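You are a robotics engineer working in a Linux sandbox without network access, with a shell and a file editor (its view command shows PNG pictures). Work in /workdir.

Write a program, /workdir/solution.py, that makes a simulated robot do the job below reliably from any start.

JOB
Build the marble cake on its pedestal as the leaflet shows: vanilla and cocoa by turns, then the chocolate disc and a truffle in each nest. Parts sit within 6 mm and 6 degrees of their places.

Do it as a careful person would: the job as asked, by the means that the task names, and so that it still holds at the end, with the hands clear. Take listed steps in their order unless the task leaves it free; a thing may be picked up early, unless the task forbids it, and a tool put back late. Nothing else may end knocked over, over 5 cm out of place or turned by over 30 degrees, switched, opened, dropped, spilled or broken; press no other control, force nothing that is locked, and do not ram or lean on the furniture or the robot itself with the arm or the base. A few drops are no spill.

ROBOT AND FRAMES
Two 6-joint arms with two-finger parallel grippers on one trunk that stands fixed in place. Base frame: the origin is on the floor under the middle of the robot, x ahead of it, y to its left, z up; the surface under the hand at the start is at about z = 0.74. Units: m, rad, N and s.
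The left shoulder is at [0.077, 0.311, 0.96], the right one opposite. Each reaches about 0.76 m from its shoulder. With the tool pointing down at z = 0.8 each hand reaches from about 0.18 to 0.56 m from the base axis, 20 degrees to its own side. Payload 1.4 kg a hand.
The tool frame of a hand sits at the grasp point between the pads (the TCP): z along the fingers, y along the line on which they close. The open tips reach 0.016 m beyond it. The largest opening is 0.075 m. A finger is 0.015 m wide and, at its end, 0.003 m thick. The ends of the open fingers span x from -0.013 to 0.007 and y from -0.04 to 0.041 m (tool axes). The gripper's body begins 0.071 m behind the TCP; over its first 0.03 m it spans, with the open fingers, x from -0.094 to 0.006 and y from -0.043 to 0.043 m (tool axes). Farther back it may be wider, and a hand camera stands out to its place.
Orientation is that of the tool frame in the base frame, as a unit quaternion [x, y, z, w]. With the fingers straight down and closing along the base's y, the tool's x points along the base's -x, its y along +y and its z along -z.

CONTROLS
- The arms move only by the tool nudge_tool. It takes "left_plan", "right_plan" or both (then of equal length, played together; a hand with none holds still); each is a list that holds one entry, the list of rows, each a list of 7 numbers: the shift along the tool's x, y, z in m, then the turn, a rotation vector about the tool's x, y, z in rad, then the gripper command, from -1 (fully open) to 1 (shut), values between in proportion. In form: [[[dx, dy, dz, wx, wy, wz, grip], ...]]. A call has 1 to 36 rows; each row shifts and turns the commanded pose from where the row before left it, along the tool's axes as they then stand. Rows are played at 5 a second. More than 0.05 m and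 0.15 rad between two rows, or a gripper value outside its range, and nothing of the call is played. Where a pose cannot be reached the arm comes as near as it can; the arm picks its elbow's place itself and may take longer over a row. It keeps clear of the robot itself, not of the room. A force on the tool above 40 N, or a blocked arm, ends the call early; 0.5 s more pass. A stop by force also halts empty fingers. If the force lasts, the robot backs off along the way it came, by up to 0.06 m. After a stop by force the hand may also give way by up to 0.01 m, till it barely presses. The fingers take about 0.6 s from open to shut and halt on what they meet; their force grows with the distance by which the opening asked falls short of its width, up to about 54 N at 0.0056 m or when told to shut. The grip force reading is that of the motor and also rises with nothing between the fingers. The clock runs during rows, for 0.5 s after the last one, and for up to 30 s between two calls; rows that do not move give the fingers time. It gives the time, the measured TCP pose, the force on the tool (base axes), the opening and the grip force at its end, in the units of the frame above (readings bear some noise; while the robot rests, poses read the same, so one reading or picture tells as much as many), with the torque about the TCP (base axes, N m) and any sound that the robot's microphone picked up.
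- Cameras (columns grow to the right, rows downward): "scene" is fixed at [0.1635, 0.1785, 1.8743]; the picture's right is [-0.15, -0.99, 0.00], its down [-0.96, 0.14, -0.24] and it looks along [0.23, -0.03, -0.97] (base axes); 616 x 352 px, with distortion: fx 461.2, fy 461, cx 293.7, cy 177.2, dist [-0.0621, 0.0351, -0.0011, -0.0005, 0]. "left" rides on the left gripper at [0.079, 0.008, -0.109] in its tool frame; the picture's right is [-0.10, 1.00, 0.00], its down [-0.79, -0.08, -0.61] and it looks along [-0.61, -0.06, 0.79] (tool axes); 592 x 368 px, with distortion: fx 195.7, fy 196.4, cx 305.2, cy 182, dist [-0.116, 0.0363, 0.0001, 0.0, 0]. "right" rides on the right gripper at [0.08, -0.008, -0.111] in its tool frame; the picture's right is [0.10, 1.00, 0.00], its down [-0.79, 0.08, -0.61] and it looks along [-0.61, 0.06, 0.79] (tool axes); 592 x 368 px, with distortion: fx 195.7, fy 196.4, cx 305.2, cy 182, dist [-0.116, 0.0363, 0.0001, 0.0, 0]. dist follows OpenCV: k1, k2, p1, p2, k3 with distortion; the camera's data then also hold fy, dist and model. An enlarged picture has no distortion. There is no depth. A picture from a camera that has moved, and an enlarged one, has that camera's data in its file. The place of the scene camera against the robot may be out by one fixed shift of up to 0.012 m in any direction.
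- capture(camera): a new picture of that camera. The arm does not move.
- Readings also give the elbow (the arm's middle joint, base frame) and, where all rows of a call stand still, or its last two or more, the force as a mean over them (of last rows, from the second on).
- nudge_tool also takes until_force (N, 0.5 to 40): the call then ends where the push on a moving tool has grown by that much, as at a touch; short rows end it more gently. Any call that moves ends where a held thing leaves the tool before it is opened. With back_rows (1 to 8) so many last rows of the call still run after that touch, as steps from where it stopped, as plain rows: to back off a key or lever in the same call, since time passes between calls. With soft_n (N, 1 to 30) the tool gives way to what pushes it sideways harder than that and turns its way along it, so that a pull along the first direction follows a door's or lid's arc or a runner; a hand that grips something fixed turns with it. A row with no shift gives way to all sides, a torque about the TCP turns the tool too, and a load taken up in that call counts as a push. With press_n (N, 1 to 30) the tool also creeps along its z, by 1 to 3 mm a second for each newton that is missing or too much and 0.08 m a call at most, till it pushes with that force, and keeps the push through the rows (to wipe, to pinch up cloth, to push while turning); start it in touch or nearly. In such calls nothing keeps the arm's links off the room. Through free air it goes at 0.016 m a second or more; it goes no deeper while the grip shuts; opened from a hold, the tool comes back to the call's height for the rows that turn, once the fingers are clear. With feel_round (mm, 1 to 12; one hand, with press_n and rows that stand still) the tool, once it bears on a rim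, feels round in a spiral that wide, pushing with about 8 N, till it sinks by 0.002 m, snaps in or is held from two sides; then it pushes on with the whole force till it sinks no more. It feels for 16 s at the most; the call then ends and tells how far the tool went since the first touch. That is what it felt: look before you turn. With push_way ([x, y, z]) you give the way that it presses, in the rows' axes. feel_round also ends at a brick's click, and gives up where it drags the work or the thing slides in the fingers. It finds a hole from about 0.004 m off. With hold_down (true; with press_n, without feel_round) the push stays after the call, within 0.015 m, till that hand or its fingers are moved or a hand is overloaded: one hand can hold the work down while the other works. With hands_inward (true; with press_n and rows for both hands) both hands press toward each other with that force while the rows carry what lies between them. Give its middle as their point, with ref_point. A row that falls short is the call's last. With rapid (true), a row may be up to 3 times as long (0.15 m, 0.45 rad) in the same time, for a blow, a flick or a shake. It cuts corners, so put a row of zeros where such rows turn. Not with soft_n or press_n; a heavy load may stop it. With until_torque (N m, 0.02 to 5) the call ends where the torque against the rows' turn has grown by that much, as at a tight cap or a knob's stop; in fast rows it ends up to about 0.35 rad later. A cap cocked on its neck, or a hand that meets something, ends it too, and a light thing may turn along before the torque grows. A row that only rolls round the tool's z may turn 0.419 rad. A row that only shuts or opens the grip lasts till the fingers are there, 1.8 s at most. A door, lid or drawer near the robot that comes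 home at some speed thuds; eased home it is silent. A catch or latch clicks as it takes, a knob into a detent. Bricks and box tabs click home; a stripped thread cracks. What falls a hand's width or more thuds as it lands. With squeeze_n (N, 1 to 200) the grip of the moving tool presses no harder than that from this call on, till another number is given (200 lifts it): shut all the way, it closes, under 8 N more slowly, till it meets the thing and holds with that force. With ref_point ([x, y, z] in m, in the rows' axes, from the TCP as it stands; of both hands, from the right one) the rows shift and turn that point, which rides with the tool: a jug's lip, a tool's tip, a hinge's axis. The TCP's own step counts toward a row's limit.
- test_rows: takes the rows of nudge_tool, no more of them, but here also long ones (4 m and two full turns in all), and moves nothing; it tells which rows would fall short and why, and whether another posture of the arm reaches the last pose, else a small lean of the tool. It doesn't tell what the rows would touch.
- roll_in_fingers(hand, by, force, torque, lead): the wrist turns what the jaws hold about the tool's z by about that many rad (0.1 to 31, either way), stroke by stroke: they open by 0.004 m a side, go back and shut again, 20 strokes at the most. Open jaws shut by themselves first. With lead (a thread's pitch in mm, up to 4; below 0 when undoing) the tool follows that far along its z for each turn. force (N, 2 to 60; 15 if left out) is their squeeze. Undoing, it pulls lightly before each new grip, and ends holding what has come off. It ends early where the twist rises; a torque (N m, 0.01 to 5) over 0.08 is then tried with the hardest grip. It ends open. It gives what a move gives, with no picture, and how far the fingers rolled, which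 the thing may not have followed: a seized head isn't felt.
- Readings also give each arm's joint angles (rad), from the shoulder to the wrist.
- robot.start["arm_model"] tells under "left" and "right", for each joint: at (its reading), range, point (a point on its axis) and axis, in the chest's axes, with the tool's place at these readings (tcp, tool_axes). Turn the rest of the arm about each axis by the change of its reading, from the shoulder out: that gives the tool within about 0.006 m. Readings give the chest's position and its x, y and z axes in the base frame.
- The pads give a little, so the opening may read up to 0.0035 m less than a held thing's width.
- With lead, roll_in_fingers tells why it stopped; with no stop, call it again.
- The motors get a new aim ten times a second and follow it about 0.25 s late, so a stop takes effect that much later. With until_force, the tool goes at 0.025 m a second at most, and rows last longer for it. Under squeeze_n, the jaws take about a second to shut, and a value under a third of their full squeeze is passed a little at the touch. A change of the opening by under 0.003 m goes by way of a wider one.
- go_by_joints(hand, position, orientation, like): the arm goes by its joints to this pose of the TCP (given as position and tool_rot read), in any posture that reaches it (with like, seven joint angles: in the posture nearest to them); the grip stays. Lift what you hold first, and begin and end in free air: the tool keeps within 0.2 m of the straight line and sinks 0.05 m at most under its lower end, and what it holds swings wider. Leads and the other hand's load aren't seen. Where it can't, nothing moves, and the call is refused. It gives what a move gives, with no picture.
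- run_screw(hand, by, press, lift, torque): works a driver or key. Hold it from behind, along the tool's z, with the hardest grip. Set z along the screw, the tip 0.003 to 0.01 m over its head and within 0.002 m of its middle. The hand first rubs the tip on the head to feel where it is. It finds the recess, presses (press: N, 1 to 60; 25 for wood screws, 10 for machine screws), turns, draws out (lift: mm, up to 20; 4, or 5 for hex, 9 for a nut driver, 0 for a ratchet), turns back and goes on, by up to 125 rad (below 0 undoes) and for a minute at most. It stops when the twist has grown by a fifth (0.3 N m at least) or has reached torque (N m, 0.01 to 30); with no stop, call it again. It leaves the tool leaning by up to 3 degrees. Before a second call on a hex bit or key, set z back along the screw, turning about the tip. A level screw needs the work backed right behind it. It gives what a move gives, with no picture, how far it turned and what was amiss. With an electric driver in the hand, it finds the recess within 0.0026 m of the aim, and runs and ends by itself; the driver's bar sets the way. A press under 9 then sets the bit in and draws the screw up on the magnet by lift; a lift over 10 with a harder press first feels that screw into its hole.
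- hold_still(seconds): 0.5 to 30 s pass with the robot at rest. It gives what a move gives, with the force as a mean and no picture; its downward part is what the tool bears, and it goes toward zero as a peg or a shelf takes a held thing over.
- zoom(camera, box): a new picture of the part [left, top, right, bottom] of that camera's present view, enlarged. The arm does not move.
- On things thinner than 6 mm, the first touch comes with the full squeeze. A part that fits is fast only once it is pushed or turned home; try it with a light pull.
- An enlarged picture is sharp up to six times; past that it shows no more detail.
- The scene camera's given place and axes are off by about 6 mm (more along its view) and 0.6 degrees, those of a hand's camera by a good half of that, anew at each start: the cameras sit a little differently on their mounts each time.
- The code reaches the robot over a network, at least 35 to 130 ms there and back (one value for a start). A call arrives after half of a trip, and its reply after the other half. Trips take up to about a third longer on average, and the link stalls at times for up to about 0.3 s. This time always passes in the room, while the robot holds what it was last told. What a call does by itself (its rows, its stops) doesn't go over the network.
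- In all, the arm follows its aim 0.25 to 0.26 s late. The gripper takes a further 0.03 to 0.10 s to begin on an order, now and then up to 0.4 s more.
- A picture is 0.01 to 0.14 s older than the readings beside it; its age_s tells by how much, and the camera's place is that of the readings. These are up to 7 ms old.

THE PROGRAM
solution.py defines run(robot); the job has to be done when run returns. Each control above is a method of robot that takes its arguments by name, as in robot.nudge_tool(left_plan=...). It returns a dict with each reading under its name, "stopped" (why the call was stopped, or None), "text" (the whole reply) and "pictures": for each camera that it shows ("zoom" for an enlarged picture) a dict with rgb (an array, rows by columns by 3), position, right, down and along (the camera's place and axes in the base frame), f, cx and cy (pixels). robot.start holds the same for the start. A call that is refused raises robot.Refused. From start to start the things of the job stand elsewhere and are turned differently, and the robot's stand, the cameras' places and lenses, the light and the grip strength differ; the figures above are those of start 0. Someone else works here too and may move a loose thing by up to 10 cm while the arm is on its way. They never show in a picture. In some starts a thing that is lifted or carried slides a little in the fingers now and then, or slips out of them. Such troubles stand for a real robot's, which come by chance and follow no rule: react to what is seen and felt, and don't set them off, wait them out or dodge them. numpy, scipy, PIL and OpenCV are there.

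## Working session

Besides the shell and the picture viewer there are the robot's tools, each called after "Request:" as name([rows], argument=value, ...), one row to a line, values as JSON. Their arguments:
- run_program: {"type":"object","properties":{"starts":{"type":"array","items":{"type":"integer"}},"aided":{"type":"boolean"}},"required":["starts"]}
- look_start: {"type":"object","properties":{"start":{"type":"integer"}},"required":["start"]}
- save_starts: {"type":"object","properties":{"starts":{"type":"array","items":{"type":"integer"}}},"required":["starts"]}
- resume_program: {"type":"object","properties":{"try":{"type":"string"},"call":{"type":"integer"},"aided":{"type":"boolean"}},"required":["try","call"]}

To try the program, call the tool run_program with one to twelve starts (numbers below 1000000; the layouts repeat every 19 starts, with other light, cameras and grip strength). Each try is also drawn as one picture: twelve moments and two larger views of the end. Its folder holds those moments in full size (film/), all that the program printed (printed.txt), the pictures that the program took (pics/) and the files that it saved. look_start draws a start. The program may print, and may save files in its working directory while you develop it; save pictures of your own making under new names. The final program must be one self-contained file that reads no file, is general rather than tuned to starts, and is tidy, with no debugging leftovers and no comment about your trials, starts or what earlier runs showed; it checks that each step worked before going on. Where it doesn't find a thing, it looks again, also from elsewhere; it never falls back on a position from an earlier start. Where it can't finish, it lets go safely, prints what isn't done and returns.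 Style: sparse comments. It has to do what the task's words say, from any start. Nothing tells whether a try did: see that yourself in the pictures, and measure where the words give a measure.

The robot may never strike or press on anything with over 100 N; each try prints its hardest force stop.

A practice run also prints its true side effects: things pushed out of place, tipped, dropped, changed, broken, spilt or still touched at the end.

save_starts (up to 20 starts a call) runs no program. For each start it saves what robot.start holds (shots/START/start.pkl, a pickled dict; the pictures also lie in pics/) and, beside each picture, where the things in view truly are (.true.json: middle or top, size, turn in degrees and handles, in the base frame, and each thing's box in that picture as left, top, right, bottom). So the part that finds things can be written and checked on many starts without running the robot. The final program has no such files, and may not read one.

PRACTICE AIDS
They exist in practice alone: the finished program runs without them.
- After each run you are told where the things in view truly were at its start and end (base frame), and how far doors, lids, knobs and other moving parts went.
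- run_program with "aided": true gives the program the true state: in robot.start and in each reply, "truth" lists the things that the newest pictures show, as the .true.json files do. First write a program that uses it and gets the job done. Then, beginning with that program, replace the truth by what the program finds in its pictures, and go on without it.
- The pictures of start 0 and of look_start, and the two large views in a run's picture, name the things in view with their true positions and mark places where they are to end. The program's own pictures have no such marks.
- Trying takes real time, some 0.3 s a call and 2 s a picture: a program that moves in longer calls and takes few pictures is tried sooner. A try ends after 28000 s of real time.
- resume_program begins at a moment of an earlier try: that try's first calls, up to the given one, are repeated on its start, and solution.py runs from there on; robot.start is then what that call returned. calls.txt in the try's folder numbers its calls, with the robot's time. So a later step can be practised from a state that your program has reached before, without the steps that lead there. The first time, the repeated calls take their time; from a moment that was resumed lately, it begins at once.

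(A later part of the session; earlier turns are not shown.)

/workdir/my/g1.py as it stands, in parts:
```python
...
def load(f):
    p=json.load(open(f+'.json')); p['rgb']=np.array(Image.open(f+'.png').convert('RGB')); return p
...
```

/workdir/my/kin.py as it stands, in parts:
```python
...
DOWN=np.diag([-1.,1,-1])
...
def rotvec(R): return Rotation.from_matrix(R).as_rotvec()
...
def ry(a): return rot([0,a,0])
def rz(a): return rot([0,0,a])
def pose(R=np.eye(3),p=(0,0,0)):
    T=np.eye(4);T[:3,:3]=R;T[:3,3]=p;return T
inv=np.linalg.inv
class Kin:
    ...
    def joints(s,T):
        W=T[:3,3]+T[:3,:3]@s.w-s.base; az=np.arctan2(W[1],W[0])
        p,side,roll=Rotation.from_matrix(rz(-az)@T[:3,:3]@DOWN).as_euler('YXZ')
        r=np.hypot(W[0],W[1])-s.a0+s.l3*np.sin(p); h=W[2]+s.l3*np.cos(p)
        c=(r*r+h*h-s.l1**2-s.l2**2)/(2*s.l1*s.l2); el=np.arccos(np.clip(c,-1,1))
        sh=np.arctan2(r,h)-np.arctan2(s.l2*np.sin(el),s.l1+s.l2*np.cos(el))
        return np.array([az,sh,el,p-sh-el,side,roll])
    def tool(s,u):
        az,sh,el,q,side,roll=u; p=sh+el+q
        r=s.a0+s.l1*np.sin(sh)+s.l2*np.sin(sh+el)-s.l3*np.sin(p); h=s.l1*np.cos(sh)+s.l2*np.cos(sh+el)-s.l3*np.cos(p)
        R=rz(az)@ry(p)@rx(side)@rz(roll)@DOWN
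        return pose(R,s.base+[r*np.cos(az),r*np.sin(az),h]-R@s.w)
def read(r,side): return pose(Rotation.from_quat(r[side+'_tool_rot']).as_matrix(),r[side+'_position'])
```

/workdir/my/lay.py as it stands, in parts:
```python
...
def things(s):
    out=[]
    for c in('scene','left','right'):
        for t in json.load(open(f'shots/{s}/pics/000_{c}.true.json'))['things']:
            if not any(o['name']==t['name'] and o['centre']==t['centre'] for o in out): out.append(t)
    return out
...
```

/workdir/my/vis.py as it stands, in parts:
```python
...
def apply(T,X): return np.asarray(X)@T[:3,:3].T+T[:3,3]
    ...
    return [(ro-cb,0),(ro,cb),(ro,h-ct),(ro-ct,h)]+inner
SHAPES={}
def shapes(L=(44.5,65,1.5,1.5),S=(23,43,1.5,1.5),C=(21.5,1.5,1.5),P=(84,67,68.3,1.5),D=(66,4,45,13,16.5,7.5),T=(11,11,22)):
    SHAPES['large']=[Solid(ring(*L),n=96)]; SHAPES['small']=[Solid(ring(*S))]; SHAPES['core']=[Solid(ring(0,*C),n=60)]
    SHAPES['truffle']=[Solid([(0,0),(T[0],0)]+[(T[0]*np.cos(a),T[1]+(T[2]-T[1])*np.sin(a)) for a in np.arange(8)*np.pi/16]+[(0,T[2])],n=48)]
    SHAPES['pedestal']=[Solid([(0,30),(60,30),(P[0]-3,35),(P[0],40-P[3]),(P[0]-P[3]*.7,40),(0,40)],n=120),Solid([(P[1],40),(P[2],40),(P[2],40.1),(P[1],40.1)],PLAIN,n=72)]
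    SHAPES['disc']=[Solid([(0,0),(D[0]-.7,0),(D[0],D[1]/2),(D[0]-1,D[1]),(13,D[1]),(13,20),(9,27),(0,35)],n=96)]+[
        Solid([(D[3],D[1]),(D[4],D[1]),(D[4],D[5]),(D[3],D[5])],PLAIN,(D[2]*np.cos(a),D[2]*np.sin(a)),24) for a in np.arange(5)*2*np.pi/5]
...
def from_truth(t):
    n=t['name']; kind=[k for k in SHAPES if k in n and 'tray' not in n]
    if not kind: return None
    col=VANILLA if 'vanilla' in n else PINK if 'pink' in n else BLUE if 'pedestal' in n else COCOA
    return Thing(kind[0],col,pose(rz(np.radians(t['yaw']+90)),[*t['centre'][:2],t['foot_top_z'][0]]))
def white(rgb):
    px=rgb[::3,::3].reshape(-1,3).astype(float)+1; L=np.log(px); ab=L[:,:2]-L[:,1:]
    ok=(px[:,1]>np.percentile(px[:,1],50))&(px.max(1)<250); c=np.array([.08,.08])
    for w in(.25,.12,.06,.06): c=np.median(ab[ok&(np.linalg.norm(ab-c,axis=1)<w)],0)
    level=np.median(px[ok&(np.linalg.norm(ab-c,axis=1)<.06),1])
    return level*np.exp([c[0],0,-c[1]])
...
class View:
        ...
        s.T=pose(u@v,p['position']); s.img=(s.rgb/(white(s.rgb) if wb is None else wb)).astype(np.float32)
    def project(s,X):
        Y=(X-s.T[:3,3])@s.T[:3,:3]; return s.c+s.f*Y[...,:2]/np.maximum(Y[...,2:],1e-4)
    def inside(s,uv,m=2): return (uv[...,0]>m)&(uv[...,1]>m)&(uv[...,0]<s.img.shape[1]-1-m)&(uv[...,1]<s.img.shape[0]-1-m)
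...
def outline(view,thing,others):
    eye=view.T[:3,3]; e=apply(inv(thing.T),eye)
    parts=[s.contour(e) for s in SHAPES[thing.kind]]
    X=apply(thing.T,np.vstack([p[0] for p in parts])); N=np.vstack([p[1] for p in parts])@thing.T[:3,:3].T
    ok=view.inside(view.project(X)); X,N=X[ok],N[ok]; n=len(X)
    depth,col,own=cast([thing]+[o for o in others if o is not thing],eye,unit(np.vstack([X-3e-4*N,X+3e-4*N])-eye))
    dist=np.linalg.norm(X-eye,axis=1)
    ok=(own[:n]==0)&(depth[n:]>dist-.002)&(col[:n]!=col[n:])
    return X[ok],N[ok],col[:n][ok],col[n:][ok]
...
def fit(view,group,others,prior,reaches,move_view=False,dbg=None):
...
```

View /workdir/my/a.png

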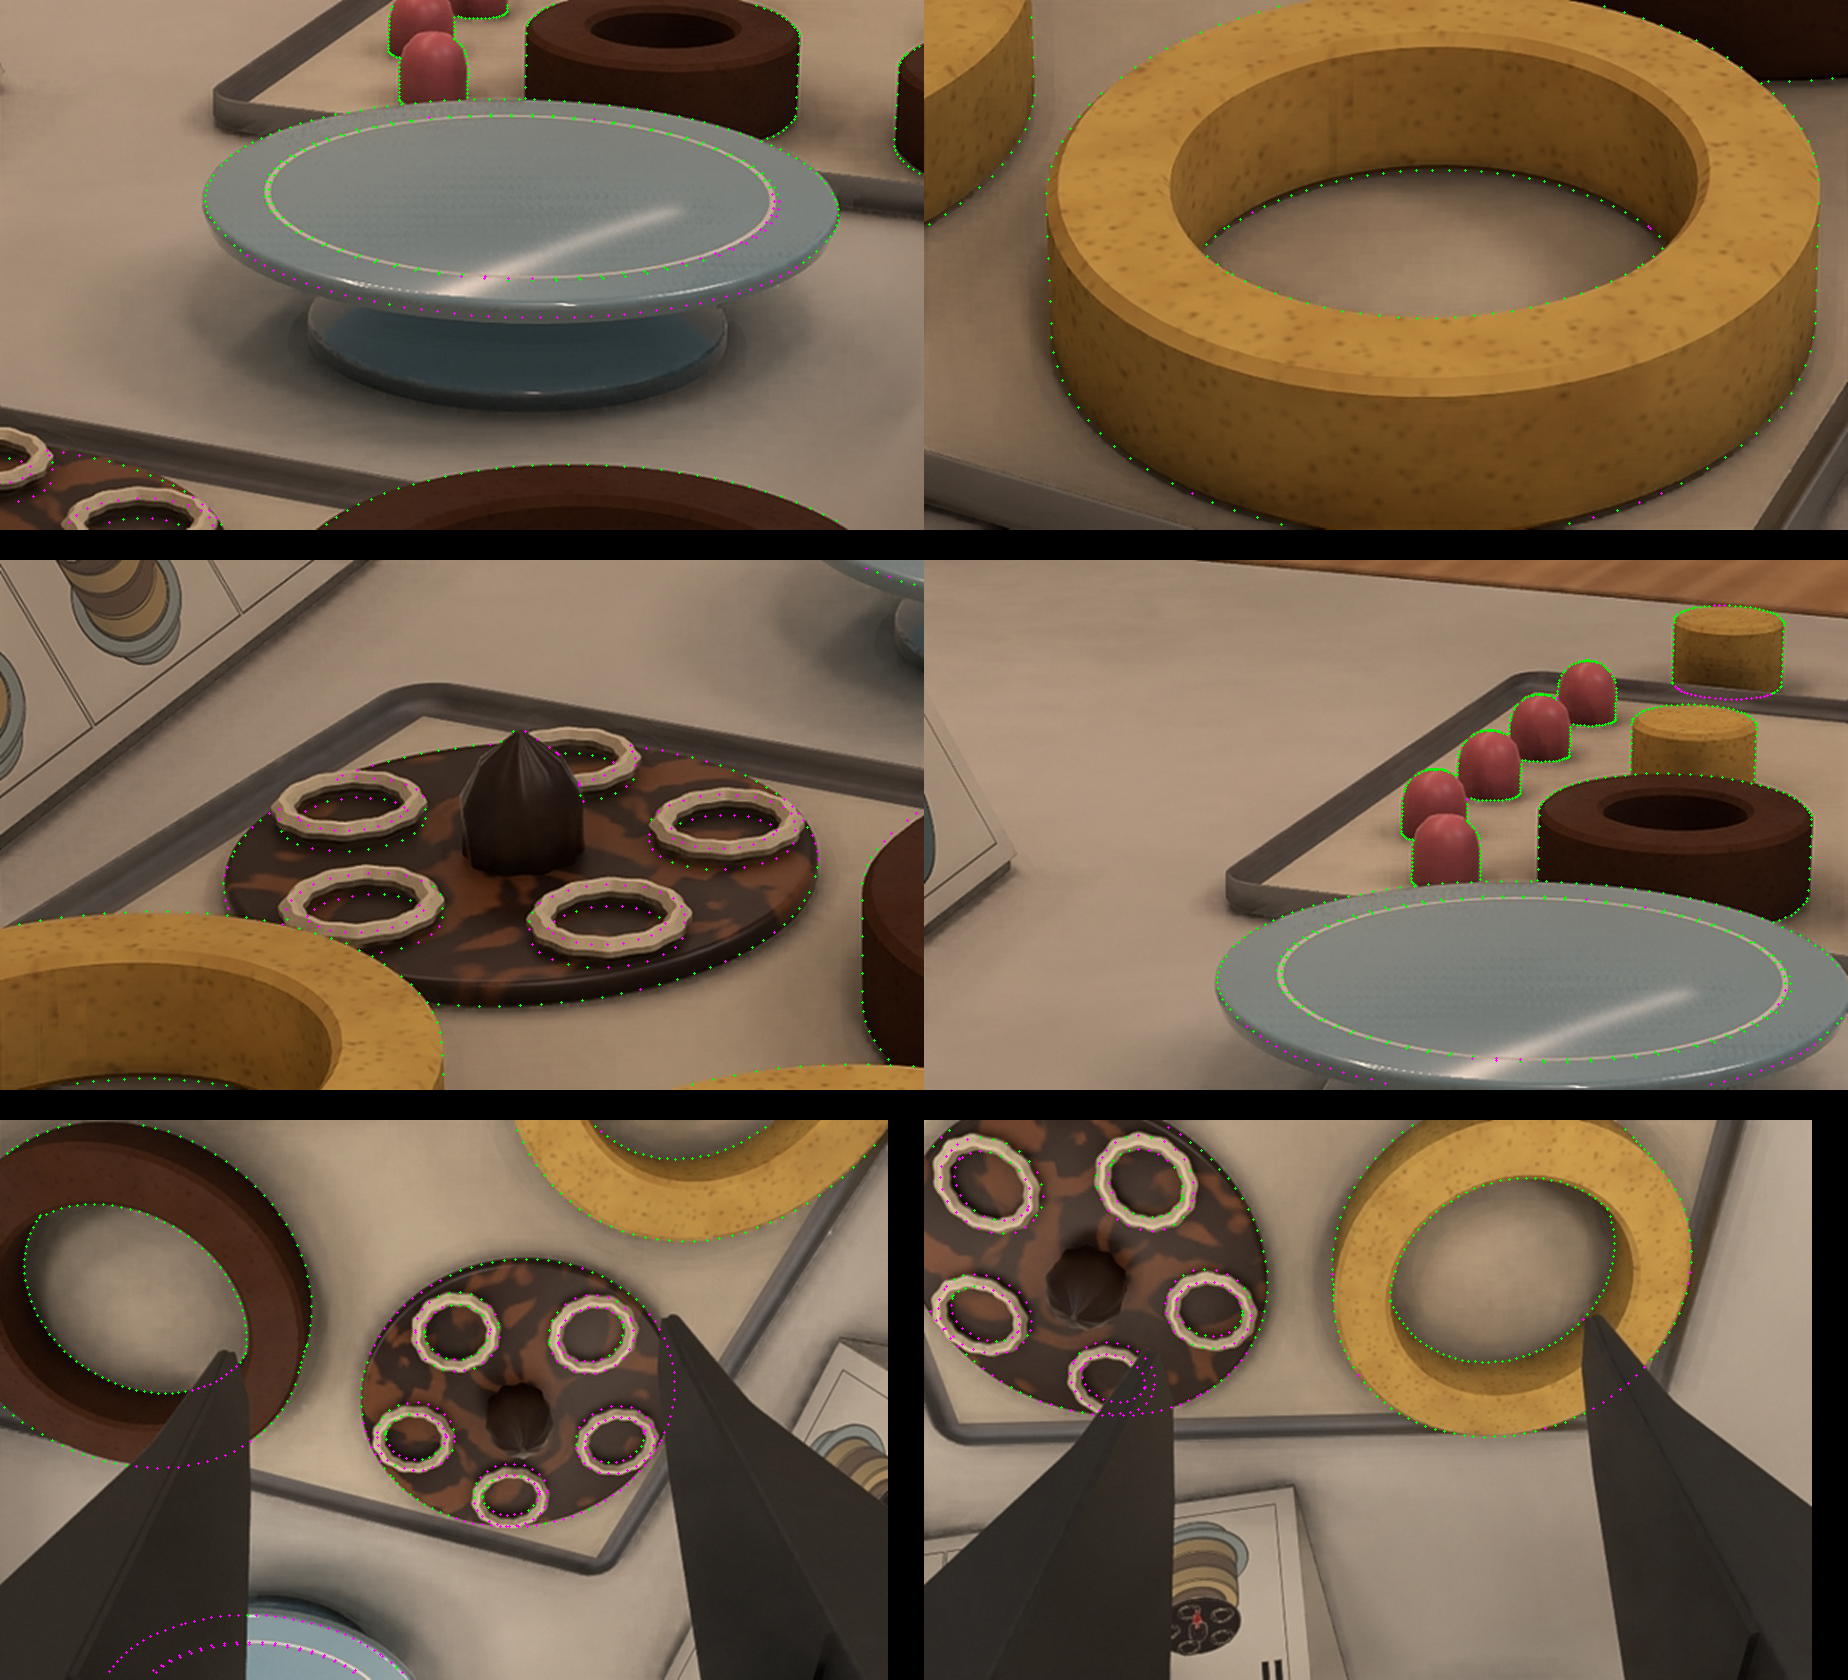

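```bash
cd /workdir; python - <<'E'
s=open('my/vis.py').read()
s=s.replace("    def project(s,X):","""        s.mask=np.zeros(s.img.shape[:2],np.uint8)
    def hide_gripper(s,tool,opening,margin=.004):
        blocks=[[(x,y,z) for x in(-.094,.006) for y in(-.06,.06) for z in(-.066,-.13)]]
        for sg in(-1,1):
            cuts=[[(x,sg*(opening/2+y),z) for x in xs for y in ys] for z,xs,ys in FINGER]
            blocks+=[a+b for a,b in zip(cuts,cuts[1:])]
        for b in blocks:
            h=cv2.convexHull(np.round(s.project(apply(tool,b))).astype(np.int32))
            cv2.fillConvexPoly(s.mask,h,1); cv2.polylines(s.mask,[h],True,1,int(2*margin*s.f/.13)+1)
    def clear(s,uv):
        ok=s.inside(uv); i=np.round(uv[ok]).astype(int); ok[ok]=s.mask[i[:,1],i[:,0]]==0; return ok
    def project(s,X):""")
s=s.replace("ok=view.inside(view.project(X))","ok=view.clear(view.project(X))").replace("SHAPES={}","FINGER=[(.016,(-.005,.005),(0,.003)),(-.01,(-.022,.006),(.001,.008)),(-.055,(-.07,.006),(.002,.022)),(-.067,(-.094,.006),(.002,.022))]\nSHAPES={}")
open('my/vis.py','w').write(s)
E
cat > my/g2.py <<'E'
import sys,pickle,json; sys.path.insert(0,'/workdir/my')
from vis import *; from mont import *; import lay,time
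np.set_printoptions(precision=2,suppress=True,linewidth=200)
shapes(D=(66,5,46,13,17.3,9))
out={}
for s in map(int,sys.argv[1:]):
    st,log=pickle.load(open(f'runs/004_start{s}/log.pkl','rb'))
    TH=[from_truth(t) for t in lay.things(s)]
    for side in('left','right'):
        wb=white(st['pictures'][side]['rgb']); E=np.eye(4); res=[]
        for i,e in enumerate(log):
            if e['side']!=side or 'pic' not in e: continue
            v=View(e['pic'],wb); tool=read(e['r'],side); v.hide_gripper(tool,.075); T0=v.T.copy(); v.T=T0@E
            q,C=fit(v,TH,TH,[.01]*3+[.05]*3,([.03,.03,.02] if not res else [])+[.015,.008,.004,.002,.0015],True)
            E=inv(T0)@v.T; res.append(dict(i=i,tag=e['tag'],T0=T0,T=v.T,C=C,q=q,tool=tool,cmd=e['cmd'],r=e['r']))
        pickle.dump(res,open(f'my/pose_{s}_{side}.pkl','wb'))
E
export OMP_NUM_THREADS=1; python my/g2.py 0 5 & python my/g2.py 15 9; wait
cat > my/g3.py <<'E'
import sys,pickle,json; sys.path.insert(0,'/workdir/my')
from vis import *
np.set_printoptions(precision=1,suppress=True,linewidth=200)
for s in(0,5,15,9):
    st,log=pickle.load(open(f'runs/004_start{s}/log.pkl','rb'))
    for side in('left','right'):
        K=Kin(st,side); R=pickle.load(open(f'my/pose_{s}_{side}.pkl','rb')); A=[]
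        for e in R:
            tt=e['T']@inv(e['T0'])@e['tool']; du=K.joints(tt)-K.joints(e['tool']); lag=K.joints(e['cmd'])-K.joints(e['tool'])
            A.append([*(1e3*(tt-e['tool'])[:3,3]),*np.degrees(rotvec(tt[:3,:3]@e['tool'][:3,:3].T)),*(1e3*du)])
            if s==0 and side=='left': print(e['tag'],'%.2f'%e['q'],np.array(A[-1][:3]),np.array(A[-1][3:6]),'du',np.round(A[-1][6:]),'lag',np.round(1e3*lag),'u',np.round(K.joints(e['tool'])*100))
        A=np.array(A); print(s,side,'mean',A.mean(0),'\n     sd',A.std(0),'sd rand',A[1:25].std(0))
E
python my/g3.py
```

```text
go 0.88 [-9.1  2.9  7.5] [ 1.7  1.5 -0.6] du [ -8. -18.  -4.  52.  27.  -7.] lag [-2. 22. -2. -8.  3. 15.] u [ -10.   41.  157. -214.   -0.   -2.]
rand 0.83 [-9.1  1.2  7.4] [ 1.7  1.6 -0.7] du [-12. -16.  -6.  54.  27.  -4.] lag [  1.  20.   2. -17.  10.  13.] u [ -10.   43.  157. -217.    1.    0.]
rand 0.82 [-8.   3.4  7.6] [ 2.   1.5 -0.5] du [ -8. -15.  -9.  53.  31.  -4.] lag [-9. 17.  2.  8. -9. 14.] u [ -10.   43.  157. -215.    1.    0.]
rand 0.82 [-8.5  3.6  7.1] [ 1.9  1.6 -0.3] du [ -7. -14.  -8.  53.  31.  -3.] lag [-11.   5.  -7.   7.  -9.  -6.] u [ -10.   43.  157. -214.    1.   -0.]
rand 0.81 [-8.6  2.8  7.2] [ 1.7  1.6 -0.5] du [ -8. -15.  -8.  53.  26.  -5.] lag [ -9.   4.  -1. -13.  13.  15.] u [ -11.   43.  157. -215.    2.    2.]
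rand 0.83 [-9.   3.5  6.6] [ 2.   1.5 -0.4] du [ -9. -15.  -4.  51.  31.  -2.] lag [ -4. -18.  -5. -15. -11. -11.] u [ -14.   43.  157. -215.    2.    2.]
rand 0.80 [-8.1  0.9  7.3] [ 1.6  1.6 -0.9] du [-13. -13.  -9.  52.  25.  -6.] lag [ 6. -7. -7. 12. -3.  3.] u [  -8.   43.  157. -211.    2.    2.]
rand 0.84 [-8.9  3.7  6.8] [ 2.   1.6 -0.4] du [ -7. -16.  -4.  51.  31.  -3.] lag [ -7. -15.   1. -18. -11. -13.] u [ -10.   43.  157. -213.   -2.   -1.]
rand 0.84 [-9.1  1.1  7. ] [ 1.7  1.5 -0.6] du [-13. -17.  -4.  50.  26.  -2.] lag [ -5.  -5.  -2. -13.  17.  -5.] u [ -10.   43.  157. -214.   -2.   -1.]
rand 0.81 [-8.9  0.5  7.7] [ 1.7  1.5 -0.7] du [-14. -17.  -6.  53.  27.  -2.] lag [  4.  19.   3. -19.  15.  -4.] u [ -10.   43.  157. -215.    0.   -1.]
rand 0.85 [-9.   1.5  6.8] [ 2.   1.5 -0.7] du [-14. -16.  -5.  51.  32.  -3.] lag [  6.  -8.  11.   1. -10.  -0.] u [ -10.   43.  157. -215.   -2.   -1.]
rand 0.84 [-9.5  2.1  7.2] [ 1.7  1.6 -0.5] du [-10. -18.  -4.  53.  26.  -2.] lag [ -2.  11. -18. -19.  14.  -4.] u [ -10.   43.  157. -216.   -1.   -1.]
rand 0.82 [-8.6  0.8  7.4] [ 1.7  1.6 -0.7] du [-13. -14.  -9.  55.  26.  -2.] lag [ -1.  17. -19.  11.  11.  -1.] u [ -10.   43.  156. -216.    2.   -1.]
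rand 0.82 [-8.2  3.7  7.5] [ 1.9  1.5 -0.3] du [ -7. -15.  -8.  53.  31.  -3.] lag [-11.  17.   7.  11. -12. -13.] u [ -10.   43.  156. -214.    0.   -3.]
rand 0.85 [-8.8  3.1  7.2] [ 2.   1.4 -0.5] du [-10. -18.  -4.  50.  32.  -3.] lag [ -3.  -0.  15.  -5. -12.  -3.] u [ -10.   43.  156. -214.   -3.   -3.]
rand 0.83 [-9.   0.4  7.5] [ 1.7  1.6 -0.9] du [-15. -16.  -7.  53.  26.  -4.] lag [  6.  15.  -5. -11.  15.  19.] u [  -9.   43.  156. -214.   -0.   -1.]
rand 0.81 [-8.8  0.6  7.6] [ 1.7  1.7 -0.7] du [-13. -14.  -9.  56.  26.  -2.] lag [  6.  10.   0. -15.  11. -15.] u [ -10.   43.  156. -214.    2.   -5.]
rand 0.83 [-8.6  3.5  7. ] [ 2.   1.5 -0.5] du [ -8. -15.  -6.  52.  31.  -5.] lag [ -2.   8. -19.  -1. -11.  13.] u [ -10.   43.  156. -214.   -1.    1.]
rand 0.83 [-8.4  3.6  7.6] [ 1.9  1.5 -0.3] du [ -7. -17.  -7.  52.  31.  -2.] lag [ -2.  15.  19.   0. -11. -18.] u [ -10.   43.  157. -214.   -1.   -3.]
rand 0.83 [-8.9  0.6  7.4] [ 1.8  1.6 -0.9] du [-15. -16.  -7.  53.  28.  -4.] lag [ 8.  4. -8. -7.  4. 11.] u [  -8.   43.  156. -214.   -1.    2.]
rand 0.83 [-8.7  3.3  7.2] [ 2.   1.5 -0.4] du [ -8. -17.  -5.  50.  31.  -3.] lag [ -8.   6.  -9.   2. -12.   3.] u [  -9.   43.  156. -214.   -1.    2.]
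rand 0.81 [-9.2 -0.   7. ] [ 1.6  1.9 -0.7] du [-14. -12. -10.  57.  24.  -2.] lag [  8. -18. -21.   3.  16. -16.] u [  -9.   43.  155. -214.    5.   -1.]
rand 0.83 [-8.9  3.6  7.2] [ 2.   1.5 -0.4] du [ -8. -17.  -5.  52.  32.  -4.] lag [ -8.  15.  -1. -14. -10.  15.] u [ -11.   43.  155. -215.    0.    0.]
rand 0.84 [-8.9  1.7  6.9] [ 2.   1.5 -0.6] du [-13. -16.  -6.  52.  31.  -2.] lag [ -0.  11.   7. -19.  -6. -13.] u [ -11.   43.  156. -215.   -0.   -2.]
rand 0.84 [-8.7  1.1  6.7] [ 1.9  1.5 -0.8] du [-14. -15.  -5.  49.  29.  -3.] lag [  4. -11.  -3.  18.  -0.  14.] u [ -11.   43.  155. -213.   -0.   -2.]
far 0.92 [-5.4  9.4  7.2] [ 2.6 -0.1 -0.7] du [ -7. -17.  -1.  46.  34.  -9.] lag [ -1.  25. -32.  23.  15.  13.] u [ -72.   56.  115. -181.    2.   39.]
far 0.88 [-4.5  7.   6.8] [ 2.5  0.  -0.9] du [ -9.  -8. -12.  46.  35.  -6.] lag [  2. -21. -25.  18.  -5. -13.] u [ -64.   54.  114. -170.    2.   33.]
far 0.97 [-3.8 10.1  7.2] [ 2.7  0.8 -0.7] du [  2.   2. -30.  64.  33. -20.] lag [  6.  20. -13. -20. -16. -19.] u [ -47.   58.   99. -176.   -8.  -42.]
far 0.88 [-6.  10.8  6.2] [ 2.4  0.7 -0.5] du [  4. -20.   0.  50.  29. -16.] lag [ -8. -25.  16. -17.  15.  17.] u [ -49.   27.  174. -217.   -2.   -2.]
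far 0.92 [-7.   9.1  4.8] [ 2.4  0.9 -0.4] du [  1. -16.  -1.  46.  32. -15.] lag [  5. -16. -24.  11. -14. -17.] u [ -33.   25.  165. -213.   -9.  -37.]
far 0.87 [-6.8  4.2  7.2] [ 1.9  1.2 -1.1] du [ -8.  -7. -17.  52.  27. -12.] lag [  4. -28. -13.  13.  15.  18.] u [ -24.   21.  155. -183.   -1.    0.]
far 0.85 [-9.2  4.4  6.3] [ 1.9  1.5 -0.6] du [ -8. -17.  -8.  55.  29.  -8.] lag [  8. -20.  19. -24. -10. -18.] u [ -12.    5.  187. -211.   -3.  -15.]
far 0.91 [-6.6 -4.5  8.6] [ 1.4  1.5 -1.1] du [-25. -15. -13.  53.  25.   5.] lag [  4.  18. -24.  16.   9.  19.] u [   8.   45.  158. -206.   -0.   40.]
far 0.88 [-7.1 -8.2  5.2] [ 1.2  2.  -0.9] du [-30.  -3. -18.  54.  26.  10.] lag [  4. -11. -29.  30.  14.  19.] u [  13.   44.  127. -190.   11.   56.]
far 0.86 [-10.1  -4.9   5.9] [ 1.   2.1 -0.5] du [-22. -21.  -1.  54.  29.   8.] lag [ 11. -23.  15. -13. -16. -22.] u [  31.    9.  185. -215.   -0.   -6.]
far 0.88 [-8.7 -3.1  7.4] [ 0.8  2.  -0.7] du [-12. -16.  -7.  50.  25.  -2.] lag [  2.  18. -27.  23.  -7. -12.] u [  37.   29.  150. -192.   -4.  -37.]
far 0.84 [-10.   -4.5   4. ] [ 0.5  2.2 -0.4] du [-10. -18.   2.  47.  25.  -4.] lag [  1.  16.  16. -20. -10.  -8.] u [  48.   32.  155. -217.  -16.  -51.]
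far 0.78 [-7.8 -8.3  3.2] [ 0.2  2.4 -0.6] du [-18. -12.  -1.  48.  25.  -0.] lag [  6.  25. -32.  25.  12.  17.] u [  52.   42.  126. -202.   -8.  -21.]
far 0.69 [-5.8 -7.3  6.3] [-0.   2.7 -0.6] du [-16.  18. -57.  78.  24.   1.] lag [  9.  34. -39.  26.   7. -16.] u [  55.   81.   54. -152.   -7.  -39.]
0 left mean [ -8.2   1.7   6.8   1.7   1.5  -0.6 -10.9 -13.9  -8.3  52.7  28.7  -3.8] 
     sd [1.4 4.5 1.  0.6 0.5 0.2 6.2 6.7 9.6 5.3 3.  5.5] sd rand [0.3 1.3 0.3 0.1 0.1 0.2 2.8 1.4 1.9 1.8 2.6 1.2]
0 right mean [  5.2  -5.2  -5.8  -1.7   0.7  -2.  -10.7  37.9 -34.1  20.2 -22.  -21.3] 
     sd [ 0.9  0.9  0.8  0.4  0.2  0.2  2.6  4.8 10.4  8.3  2.7  3.7] sd rand [ 0.8  0.7  0.6  0.4  0.2  0.2  2.1  3.8 10.2  8.1  2.9  3.8]
5 left mean [ -0.8   5.6   1.8   0.    2.7  -0.2  21.6  26.3 -42.   65.4 -19.3 -23.5] 
     sd [ 1.8  6.7  1.   1.3  0.5  0.2 14.6 19.1 29.7 18.6  5.  14.3] sd rand [0.7 1.1 0.5 0.2 0.2 0.2 3.  4.7 7.2 7.4 3.  2. ]
5 right mean [ -2.5  -7.5   2.   -0.6   1.9  -0.2 -16.1   6.9 -17.1  45.2   8.9  11.6] 
     sd [1.2 3.2 1.7 0.5 0.1 0.1 4.6 2.  7.6 4.  1.9 5.2] sd rand [1.3 2.5 1.2 0.5 0.1 0.1 3.8 1.6 5.5 4.1 1.7 3.6]
15 left mean [  0.2  -0.7   4.8   1.7   2.   -5.1 -15.3  35.2 -75.5  81.   13.8 -77.1] 
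     sd [ 1.3  3.5  0.8  0.6  0.5  0.2  8.4  9.5 19.1 12.3  2.7  8. ] sd rand [0.6 1.5 0.4 0.1 0.2 0.2 2.9 5.1 9.1 7.3 2.2 1.2]
15 right mean [  0.8   3.6  -6.6   0.4   2.1  -2.6  -5.5  43.3 -39.2  21.9  21.2 -42.6] 
     sd [2.2 1.5 0.6 0.6 0.4 0.1 2.5 3.1 7.  7.1 2.7 3.2] sd rand [2.  1.2 0.6 0.6 0.3 0.1 2.5 3.4 7.3 6.3 2.7 3.4]
9 left mean [  5.1   1.1  -3.1   0.7   3.3  -0.7   2.9  77.2 -96.7  81.9   1.2 -15.9] 
     sd [ 2.2  4.4  0.9  1.2  0.3  0.2 13.4 36.  72.7 40.1  3.9 13.2] sd rand [0.7 1.2 0.5 0.2 0.3 0.2 3.  5.6 9.3 8.8 2.8 1.9]
9 right mean [  3.7  -7.4  -0.6  -1.6   2.2   2.5 -15.   45.2 -65.4  71.8  -0.6  58.9] 
     sd [ 2.   1.4  1.4  0.5  0.3  0.2  3.8  4.6 12.8  6.8  2.9  6. ] sd rand [ 1.8  1.2  1.1  0.4  0.3  0.2  2.9  4.7 13.7  7.   3.1  4.6]
```

```bash
cd /workdir; cat > my/g4.py <<'E'
import sys,pickle,json; sys.path.insert(0,'/workdir/my')
from vis import *
np.set_printoptions(precision=1,suppress=True,linewidth=220)
def twist(A,B): return np.r_[A[:3,3]-B[:3,3],rotvec(A[:3,:3]@B[:3,:3].T)]
def jac(K,u): T=K.tool(u); return np.array([twist(K.tool(u+1e-5*e),T)/1e-5 for e in np.eye(6)]).T
def skew(v): return np.cross(np.eye(3),v)
for s in(0,5,15,9):
    st,log=pickle.load(open(f'runs/004_start{s}/log.pkl','rb'))
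    for side in('left','right'):
        K=Kin(st,side); R=pickle.load(open(f'my/pose_{s}_{side}.pkl','rb')); Y=[];F={k:[] for k in('joint','toolr','toolt','baser','baset','play','grav')}
        for e in R:
            T=e['tool']; tt=e['T']@inv(e['T0'])@T; u=K.joints(T); lag=K.joints(e['cmd'])-u; J=jac(K,u); Z=np.zeros((3,3))
            Y.append(twist(tt,T)); F['joint'].append(J); F['toolr'].append(np.r_[Z,T[:3,:3]]); F['toolt'].append(np.r_[T[:3,:3],Z])
            F['baset'].append(np.r_[np.eye(3),Z]); F['baser'].append(np.r_[-skew(T[:3,3]-K.base),np.eye(3)])
            F['play'].append(J*np.clip(lag/[.004,.02,.02,.015,.01,.012],-1,1))
            r1=K.l1*np.sin(u[1]); r2=K.l2*np.sin(u[1]+u[2]); r3=-.13*np.sin(u[1:4].sum())
            F['grav'].append(J[:,1:5]*[r1*1.5+r2+r3*.5,r2+r3*.5,r3*.5,.05*np.sin(u[4])])
        Y=np.array(Y); w=np.tile([1/.0005]*3+[1/.002]*3,len(Y)); pr=dict(joint=.02,toolr=.05,toolt=.005,baser=.01,baset=.005,play=.003,grav=.03)
        tags=np.array([e['tag'] for e in R]); print(s,side)
        for use in(['toolr','toolt','play'],['joint','toolr','toolt','play'],['baset','baser','toolr','toolt','play'],['joint','baset','baser','toolr','toolt','play','grav']):
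            A=np.hstack([np.vstack(F[k]) for k in use]); p=np.concatenate([[pr[k]]*F[k][0].shape[1] for k in use])
            x=np.linalg.solve((A*w[:,None]).T@(A*w[:,None])+np.diag(1/p**2),(A*w[:,None]).T@(Y.ravel()*w)); res=(Y.ravel()-A@x).reshape(-1,6)
            print('   ',len(use),'far',1e3*res[tags=='far'].std(0),'rand',1e3*res[tags=='rand'].std(0) if side=='left' else '', 1e3*x if len(use)>3 and side=='left' else '')
E
python my/g4.py
```

```text
0 left
    3 far [ 1.1  3.7  0.7 12.7 10.9  1.5] rand [0.2 0.7 0.3 1.8 1.6 1.9] 
    4 far [1.1 3.2 0.7 3.7 3.5 1.2] rand [0.2 0.5 0.1 1.  1.2 1.3] [-13.2  10.8  -7.3  28.3  34.6  -0.2   5.6  -1.7   1.3   2.3   0.   -9.1  -3.4  -1.2  -0.1  -0.5  -2.9  -1.5]
    5 far [ 1.2  2.6  0.7 11.9 10.6  1.5] rand [0.3 0.7 0.3 2.5 1.6 1.8] [  6.5   0.4  -8.2   3.2  -0.2  -6.9 -23.7  29.8   7.   12.6   2.1 -17.4  -3.5   0.   -1.1  -1.7   0.   -2.4]
    7 far [0.5 0.3 0.4 1.1 2.6 1.1] rand [0.2 0.5 0.1 0.9 1.3 1.2] [-9.2 -7.8 14.5 21.6 34.1 -0.4  8.7 -1.1 -0.5 -2.2 -9.2 -2.3  4.1  2.1  3.2  6.9 -0.1 -8.8 -2.6 -1.5 -0.3 -1.  -2.4 -1.6 20.3  2.5 23.1 -3.5]
0 right
    3 far [1.4 1.8 0.5 3.4 6.9 1. ] rand  
    4 far [0.5 1.  0.4 2.7 2.3 1. ] rand  
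    5 far [0.5 0.8 0.8 3.3 2.8 1.8] rand  
    7 far [0.2 0.4 0.2 1.3 1.2 1. ] rand  
5 left
    3 far [ 2.6  6.2  1.1 20.3 11.1  5.1] rand [0.8 1.  0.4 3.7 3.9 4.4] 
    4 far [3.2 5.8 1.2 8.8 6.8 3.5] rand [0.6 0.7 0.4 2.8 4.5 2.2] [-10.9  16.3   7.1  39.    1.8  -3.1  17.2 -14.  -12.3  -9.7   7.2  -6.5  -5.3  -1.8  -0.1  -1.6  -4.7  -1.4]
    5 far [ 2.5  4.4  0.9 18.2 10.8  3.8] rand [0.7 0.8 0.3 5.3 4.5 2.9] [ 14.6   6.6 -15.8  -3.2  -4.4 -17.7  14.1  52.3 -15.9  12.8  -1.4 -18.4  -5.5  -1.8  -1.6  -0.1   2.   -3.3]
    7 far [1.3 1.  0.8 4.6 2.9 2.2] rand [0.4 0.4 0.3 2.8 4.3 1. ] [  1.8 -15.2  13.4  43.8 -15.1   1.4  16.7   3.6  -2.3  -3.2 -13.7   0.4   4.7  -3.7   5.2  -0.3  -3.2  -4.5  -2.7  -2.3  -0.5  -1.   -2.6  -1.7  33.5  48.8  43.2  -3.5]
5 right
    3 far [1.3 1.8 0.9 5.1 3.7 1.1] rand  
    4 far [0.2 0.8 0.3 1.5 1.5 0.8] rand  
    5 far [0.3 0.7 0.3 2.8 2.1 0.5] rand  
    7 far [0.1 0.2 0.1 0.7 1.1 0.5] rand  
15 left
    3 far [ 1.4  3.5  1.  15.1  8.   4.3] rand [0.4 0.8 0.4 2.6 3.5 2.5] 
    4 far [1.6 3.6 0.9 4.2 3.4 3.7] rand [0.4 0.6 0.3 0.8 3.5 1.5] [  0.3  10.4 -21.1  53.1   7.9 -11.5  -1.8  -1.1  81.4  -7.4  -2.1  -2.2  -4.8  -1.3   0.8  -0.1  -2.5  -1.8]
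    5 far [ 1.2  2.4  0.7 15.   7.6  3.6] rand [0.4 0.6 0.3 3.2 3.5 1.9] [ 7.7 -4.  -2.2  1.9  1.2  0.8 -7.1 39.  92.9  7.   1.7 -8.8 -5.  -0.8 -0.1 -0.4  1.3 -3. ]
    7 far [0.5 0.8 0.3 1.1 2.3 2.2] rand [0.4 0.4 0.2 0.7 3.4 0.8] [ -0.7   2.4  -9.5  43.9  10.  -13.2  10.3  -5.    0.6  -1.2  -8.8  -0.2   0.2  -4.2  78.8  -0.7   0.8  -3.9  -2.7  -1.4  -0.5  -1.   -2.2  -1.7  12.   43.5  37.2  -0.7]
15 right
    3 far [0.9 0.8 0.5 4.3 1.5 0.8] rand  
    4 far [0.2 0.5 0.5 1.2 0.7 0.4] rand  
    5 far [0.2 0.4 0.3 2.2 0.9 0.3] rand  
    7 far [0.2 0.2 0.3 0.9 0.6 0.3] rand  
9 left
    3 far [ 2.6  6.5  1.3 22.1 10.   4. ] rand [0.7 1.6 0.5 2.7 4.7 4.9] 
    4 far [2.  6.1 1.3 6.7 5.8 3. ] rand [0.7 1.1 0.3 2.  5.1 3.4] [ -8.9  23.1  -6.3  49.7  16.7  -2.1  14.9  -4.3   0.2 -15.9   3.    0.   -6.6  -1.4   0.4  -1.9  -4.5  -2.6]
    5 far [ 2.9  4.7  1.  20.5  9.2  3. ] rand [0.8 1.1 0.5 4.  4.7 3.2] [ 13.3   3.6 -11.5   3.9   5.1 -16.5   0.9  55.4  -5.5   5.8   1.9 -11.5  -5.6  -0.2  -1.6  -2.1   1.2  -4.5]
    7 far [0.6 0.5 0.5 2.1 4.4 1.8] rand [0.6 0.5 0.3 1.4 5.1 1.2] [ -5.6 -10.2  31.2  34.   11.1  -0.3  17.7   0.2   1.7  -0.5 -14.6  -1.4  11.9   3.7   4.9  -6.3  -0.6   1.9  -2.9  -1.6  -0.1  -2.   -2.6  -2.6  28.9  25.3  43.3  -4.9]
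9 right
    3 far [1.  2.1 0.6 8.2 5.5 1.4] rand  
    4 far [0.6 0.9 0.9 2.9 2.  1.8] rand  
    5 far [0.4 0.6 0.6 3.6 2.7 1.3] rand  
    7 far [0.3 0.2 0.2 1.2 1.2 0.9] rand  
```

```bash
cd /workdir; cat > my/ex.py <<'E'
from kin import *
class Ex:
    def __init__(s,robot,side,log): s.robot,s.side,s.log=robot,side,log; s.K=Kin(robot.start,side); s.cmd=read(robot.start,side); s.r=robot.start; s.g=-1
    def at(s,p,yaw=0,tilt=0):
        az=np.arctan2(p[1]-s.K.base[1],p[0]-s.K.base[0]); return pose(rz(az+yaw)@ry(-tilt)@DOWN,p)
    def q(s): return s.K.joints(read(s.r,s.side))
    def send(s,path,tag,**kw):
        rows=[]
        for T in path:
            D=inv(s.cmd)@T; rows.append([*map(float,D[:3,3]),*map(float,rotvec(D[:3,:3])),float(s.g)]); s.cmd=T
        s.r=r=s.robot.nudge_tool(**{s.side+'_plan':[rows]},**kw)
        if r['stopped']: print(r['stopped'])
        s.log.append(dict(side=s.side,tag=tag,cmd=s.cmd,path=path,r={k:v for k,v in r.items() if k!='truth'}))
    def pic(s,box): s.log[-1].setdefault('pics',[]).append(s.robot.zoom(camera=s.side,box=box)['pictures']['zoom'])
    def go(s,T,tag='go',still=1):
        K=s.K; a,b=K.joints(s.cmd),K.joints(T)
        n=int(max(np.linalg.norm(T[:3,3]-s.cmd[:3,3])/0.03,np.abs(a-b).max()/0.08,np.linalg.norm(rotvec(T[:3,:3]@s.cmd[:3,:3].T))/0.1))+1
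        s.send([K.tool(a+(b-a)*(i+1)/n) for i in range(n)]+[T]*still,tag)
E
cat > solution.py <<'E'
import sys,pickle,time; sys.path.insert(0,'/workdir/my')
from ex import *
def run(robot):
    rng=np.random.default_rng(int(time.time()*1e3)%10000); log=[]
    tr=robot.start['truth']; P=np.array([t['centre'] for t in tr if 'pedestal' in t['name']][0]); D=np.array([t['centre'] for t in tr if 'disc' in t['name']][0])
    for side in('right','left'):
        a=Ex(robot,side,log); K=a.K
        a.go(a.at([P[0]-.04,P[1],0.86],0,0.0) if side=='left' else a.at([P[0],-.15,.9],0,.3))
        for g in(1,.4,-.3,-1):
            a.g=g; a.send([a.cmd]*3,'finger'); a.pic([205,110,405,234])
    a.go(a.at([D[0]+.02,D[1],0.84],0,0.1)); a.pic([130,0,480,218]); a.pic([225,50,385,150])
    a.go(a.at([D[0]-.06,D[1],0.82],0,0.1)); a.pic([130,0,480,218]); a.pic([205,90,405,214])
    H=a.at([P[0],P[1],0.87],0,0.15); a.go(H); u0=K.joints(H)
    d=np.array([.008,.022,.02,.017,.013,.015])
    for js in([0,1],[2,5],[3,4],[3,4]):
        for i in range(45):
            q=a.q(); hold=(1,2,4)[i%3]; A=np.zeros(6)
            for j in js: A[j]=(d[j]*.6+rng.uniform(0,.028))*(1 if rng.normal(0,.015)<u0[j]-q[j] else -1)
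            end=q+np.sign(A)*np.maximum(abs(A)-d,0)
            a.send([K.tool(q+A)]*hold+[K.tool(end)],('pulse',hold,A))
    pickle.dump((dict(robot.start),log),open('log.pkl','wb'))
E
```

```text
(no output)
```

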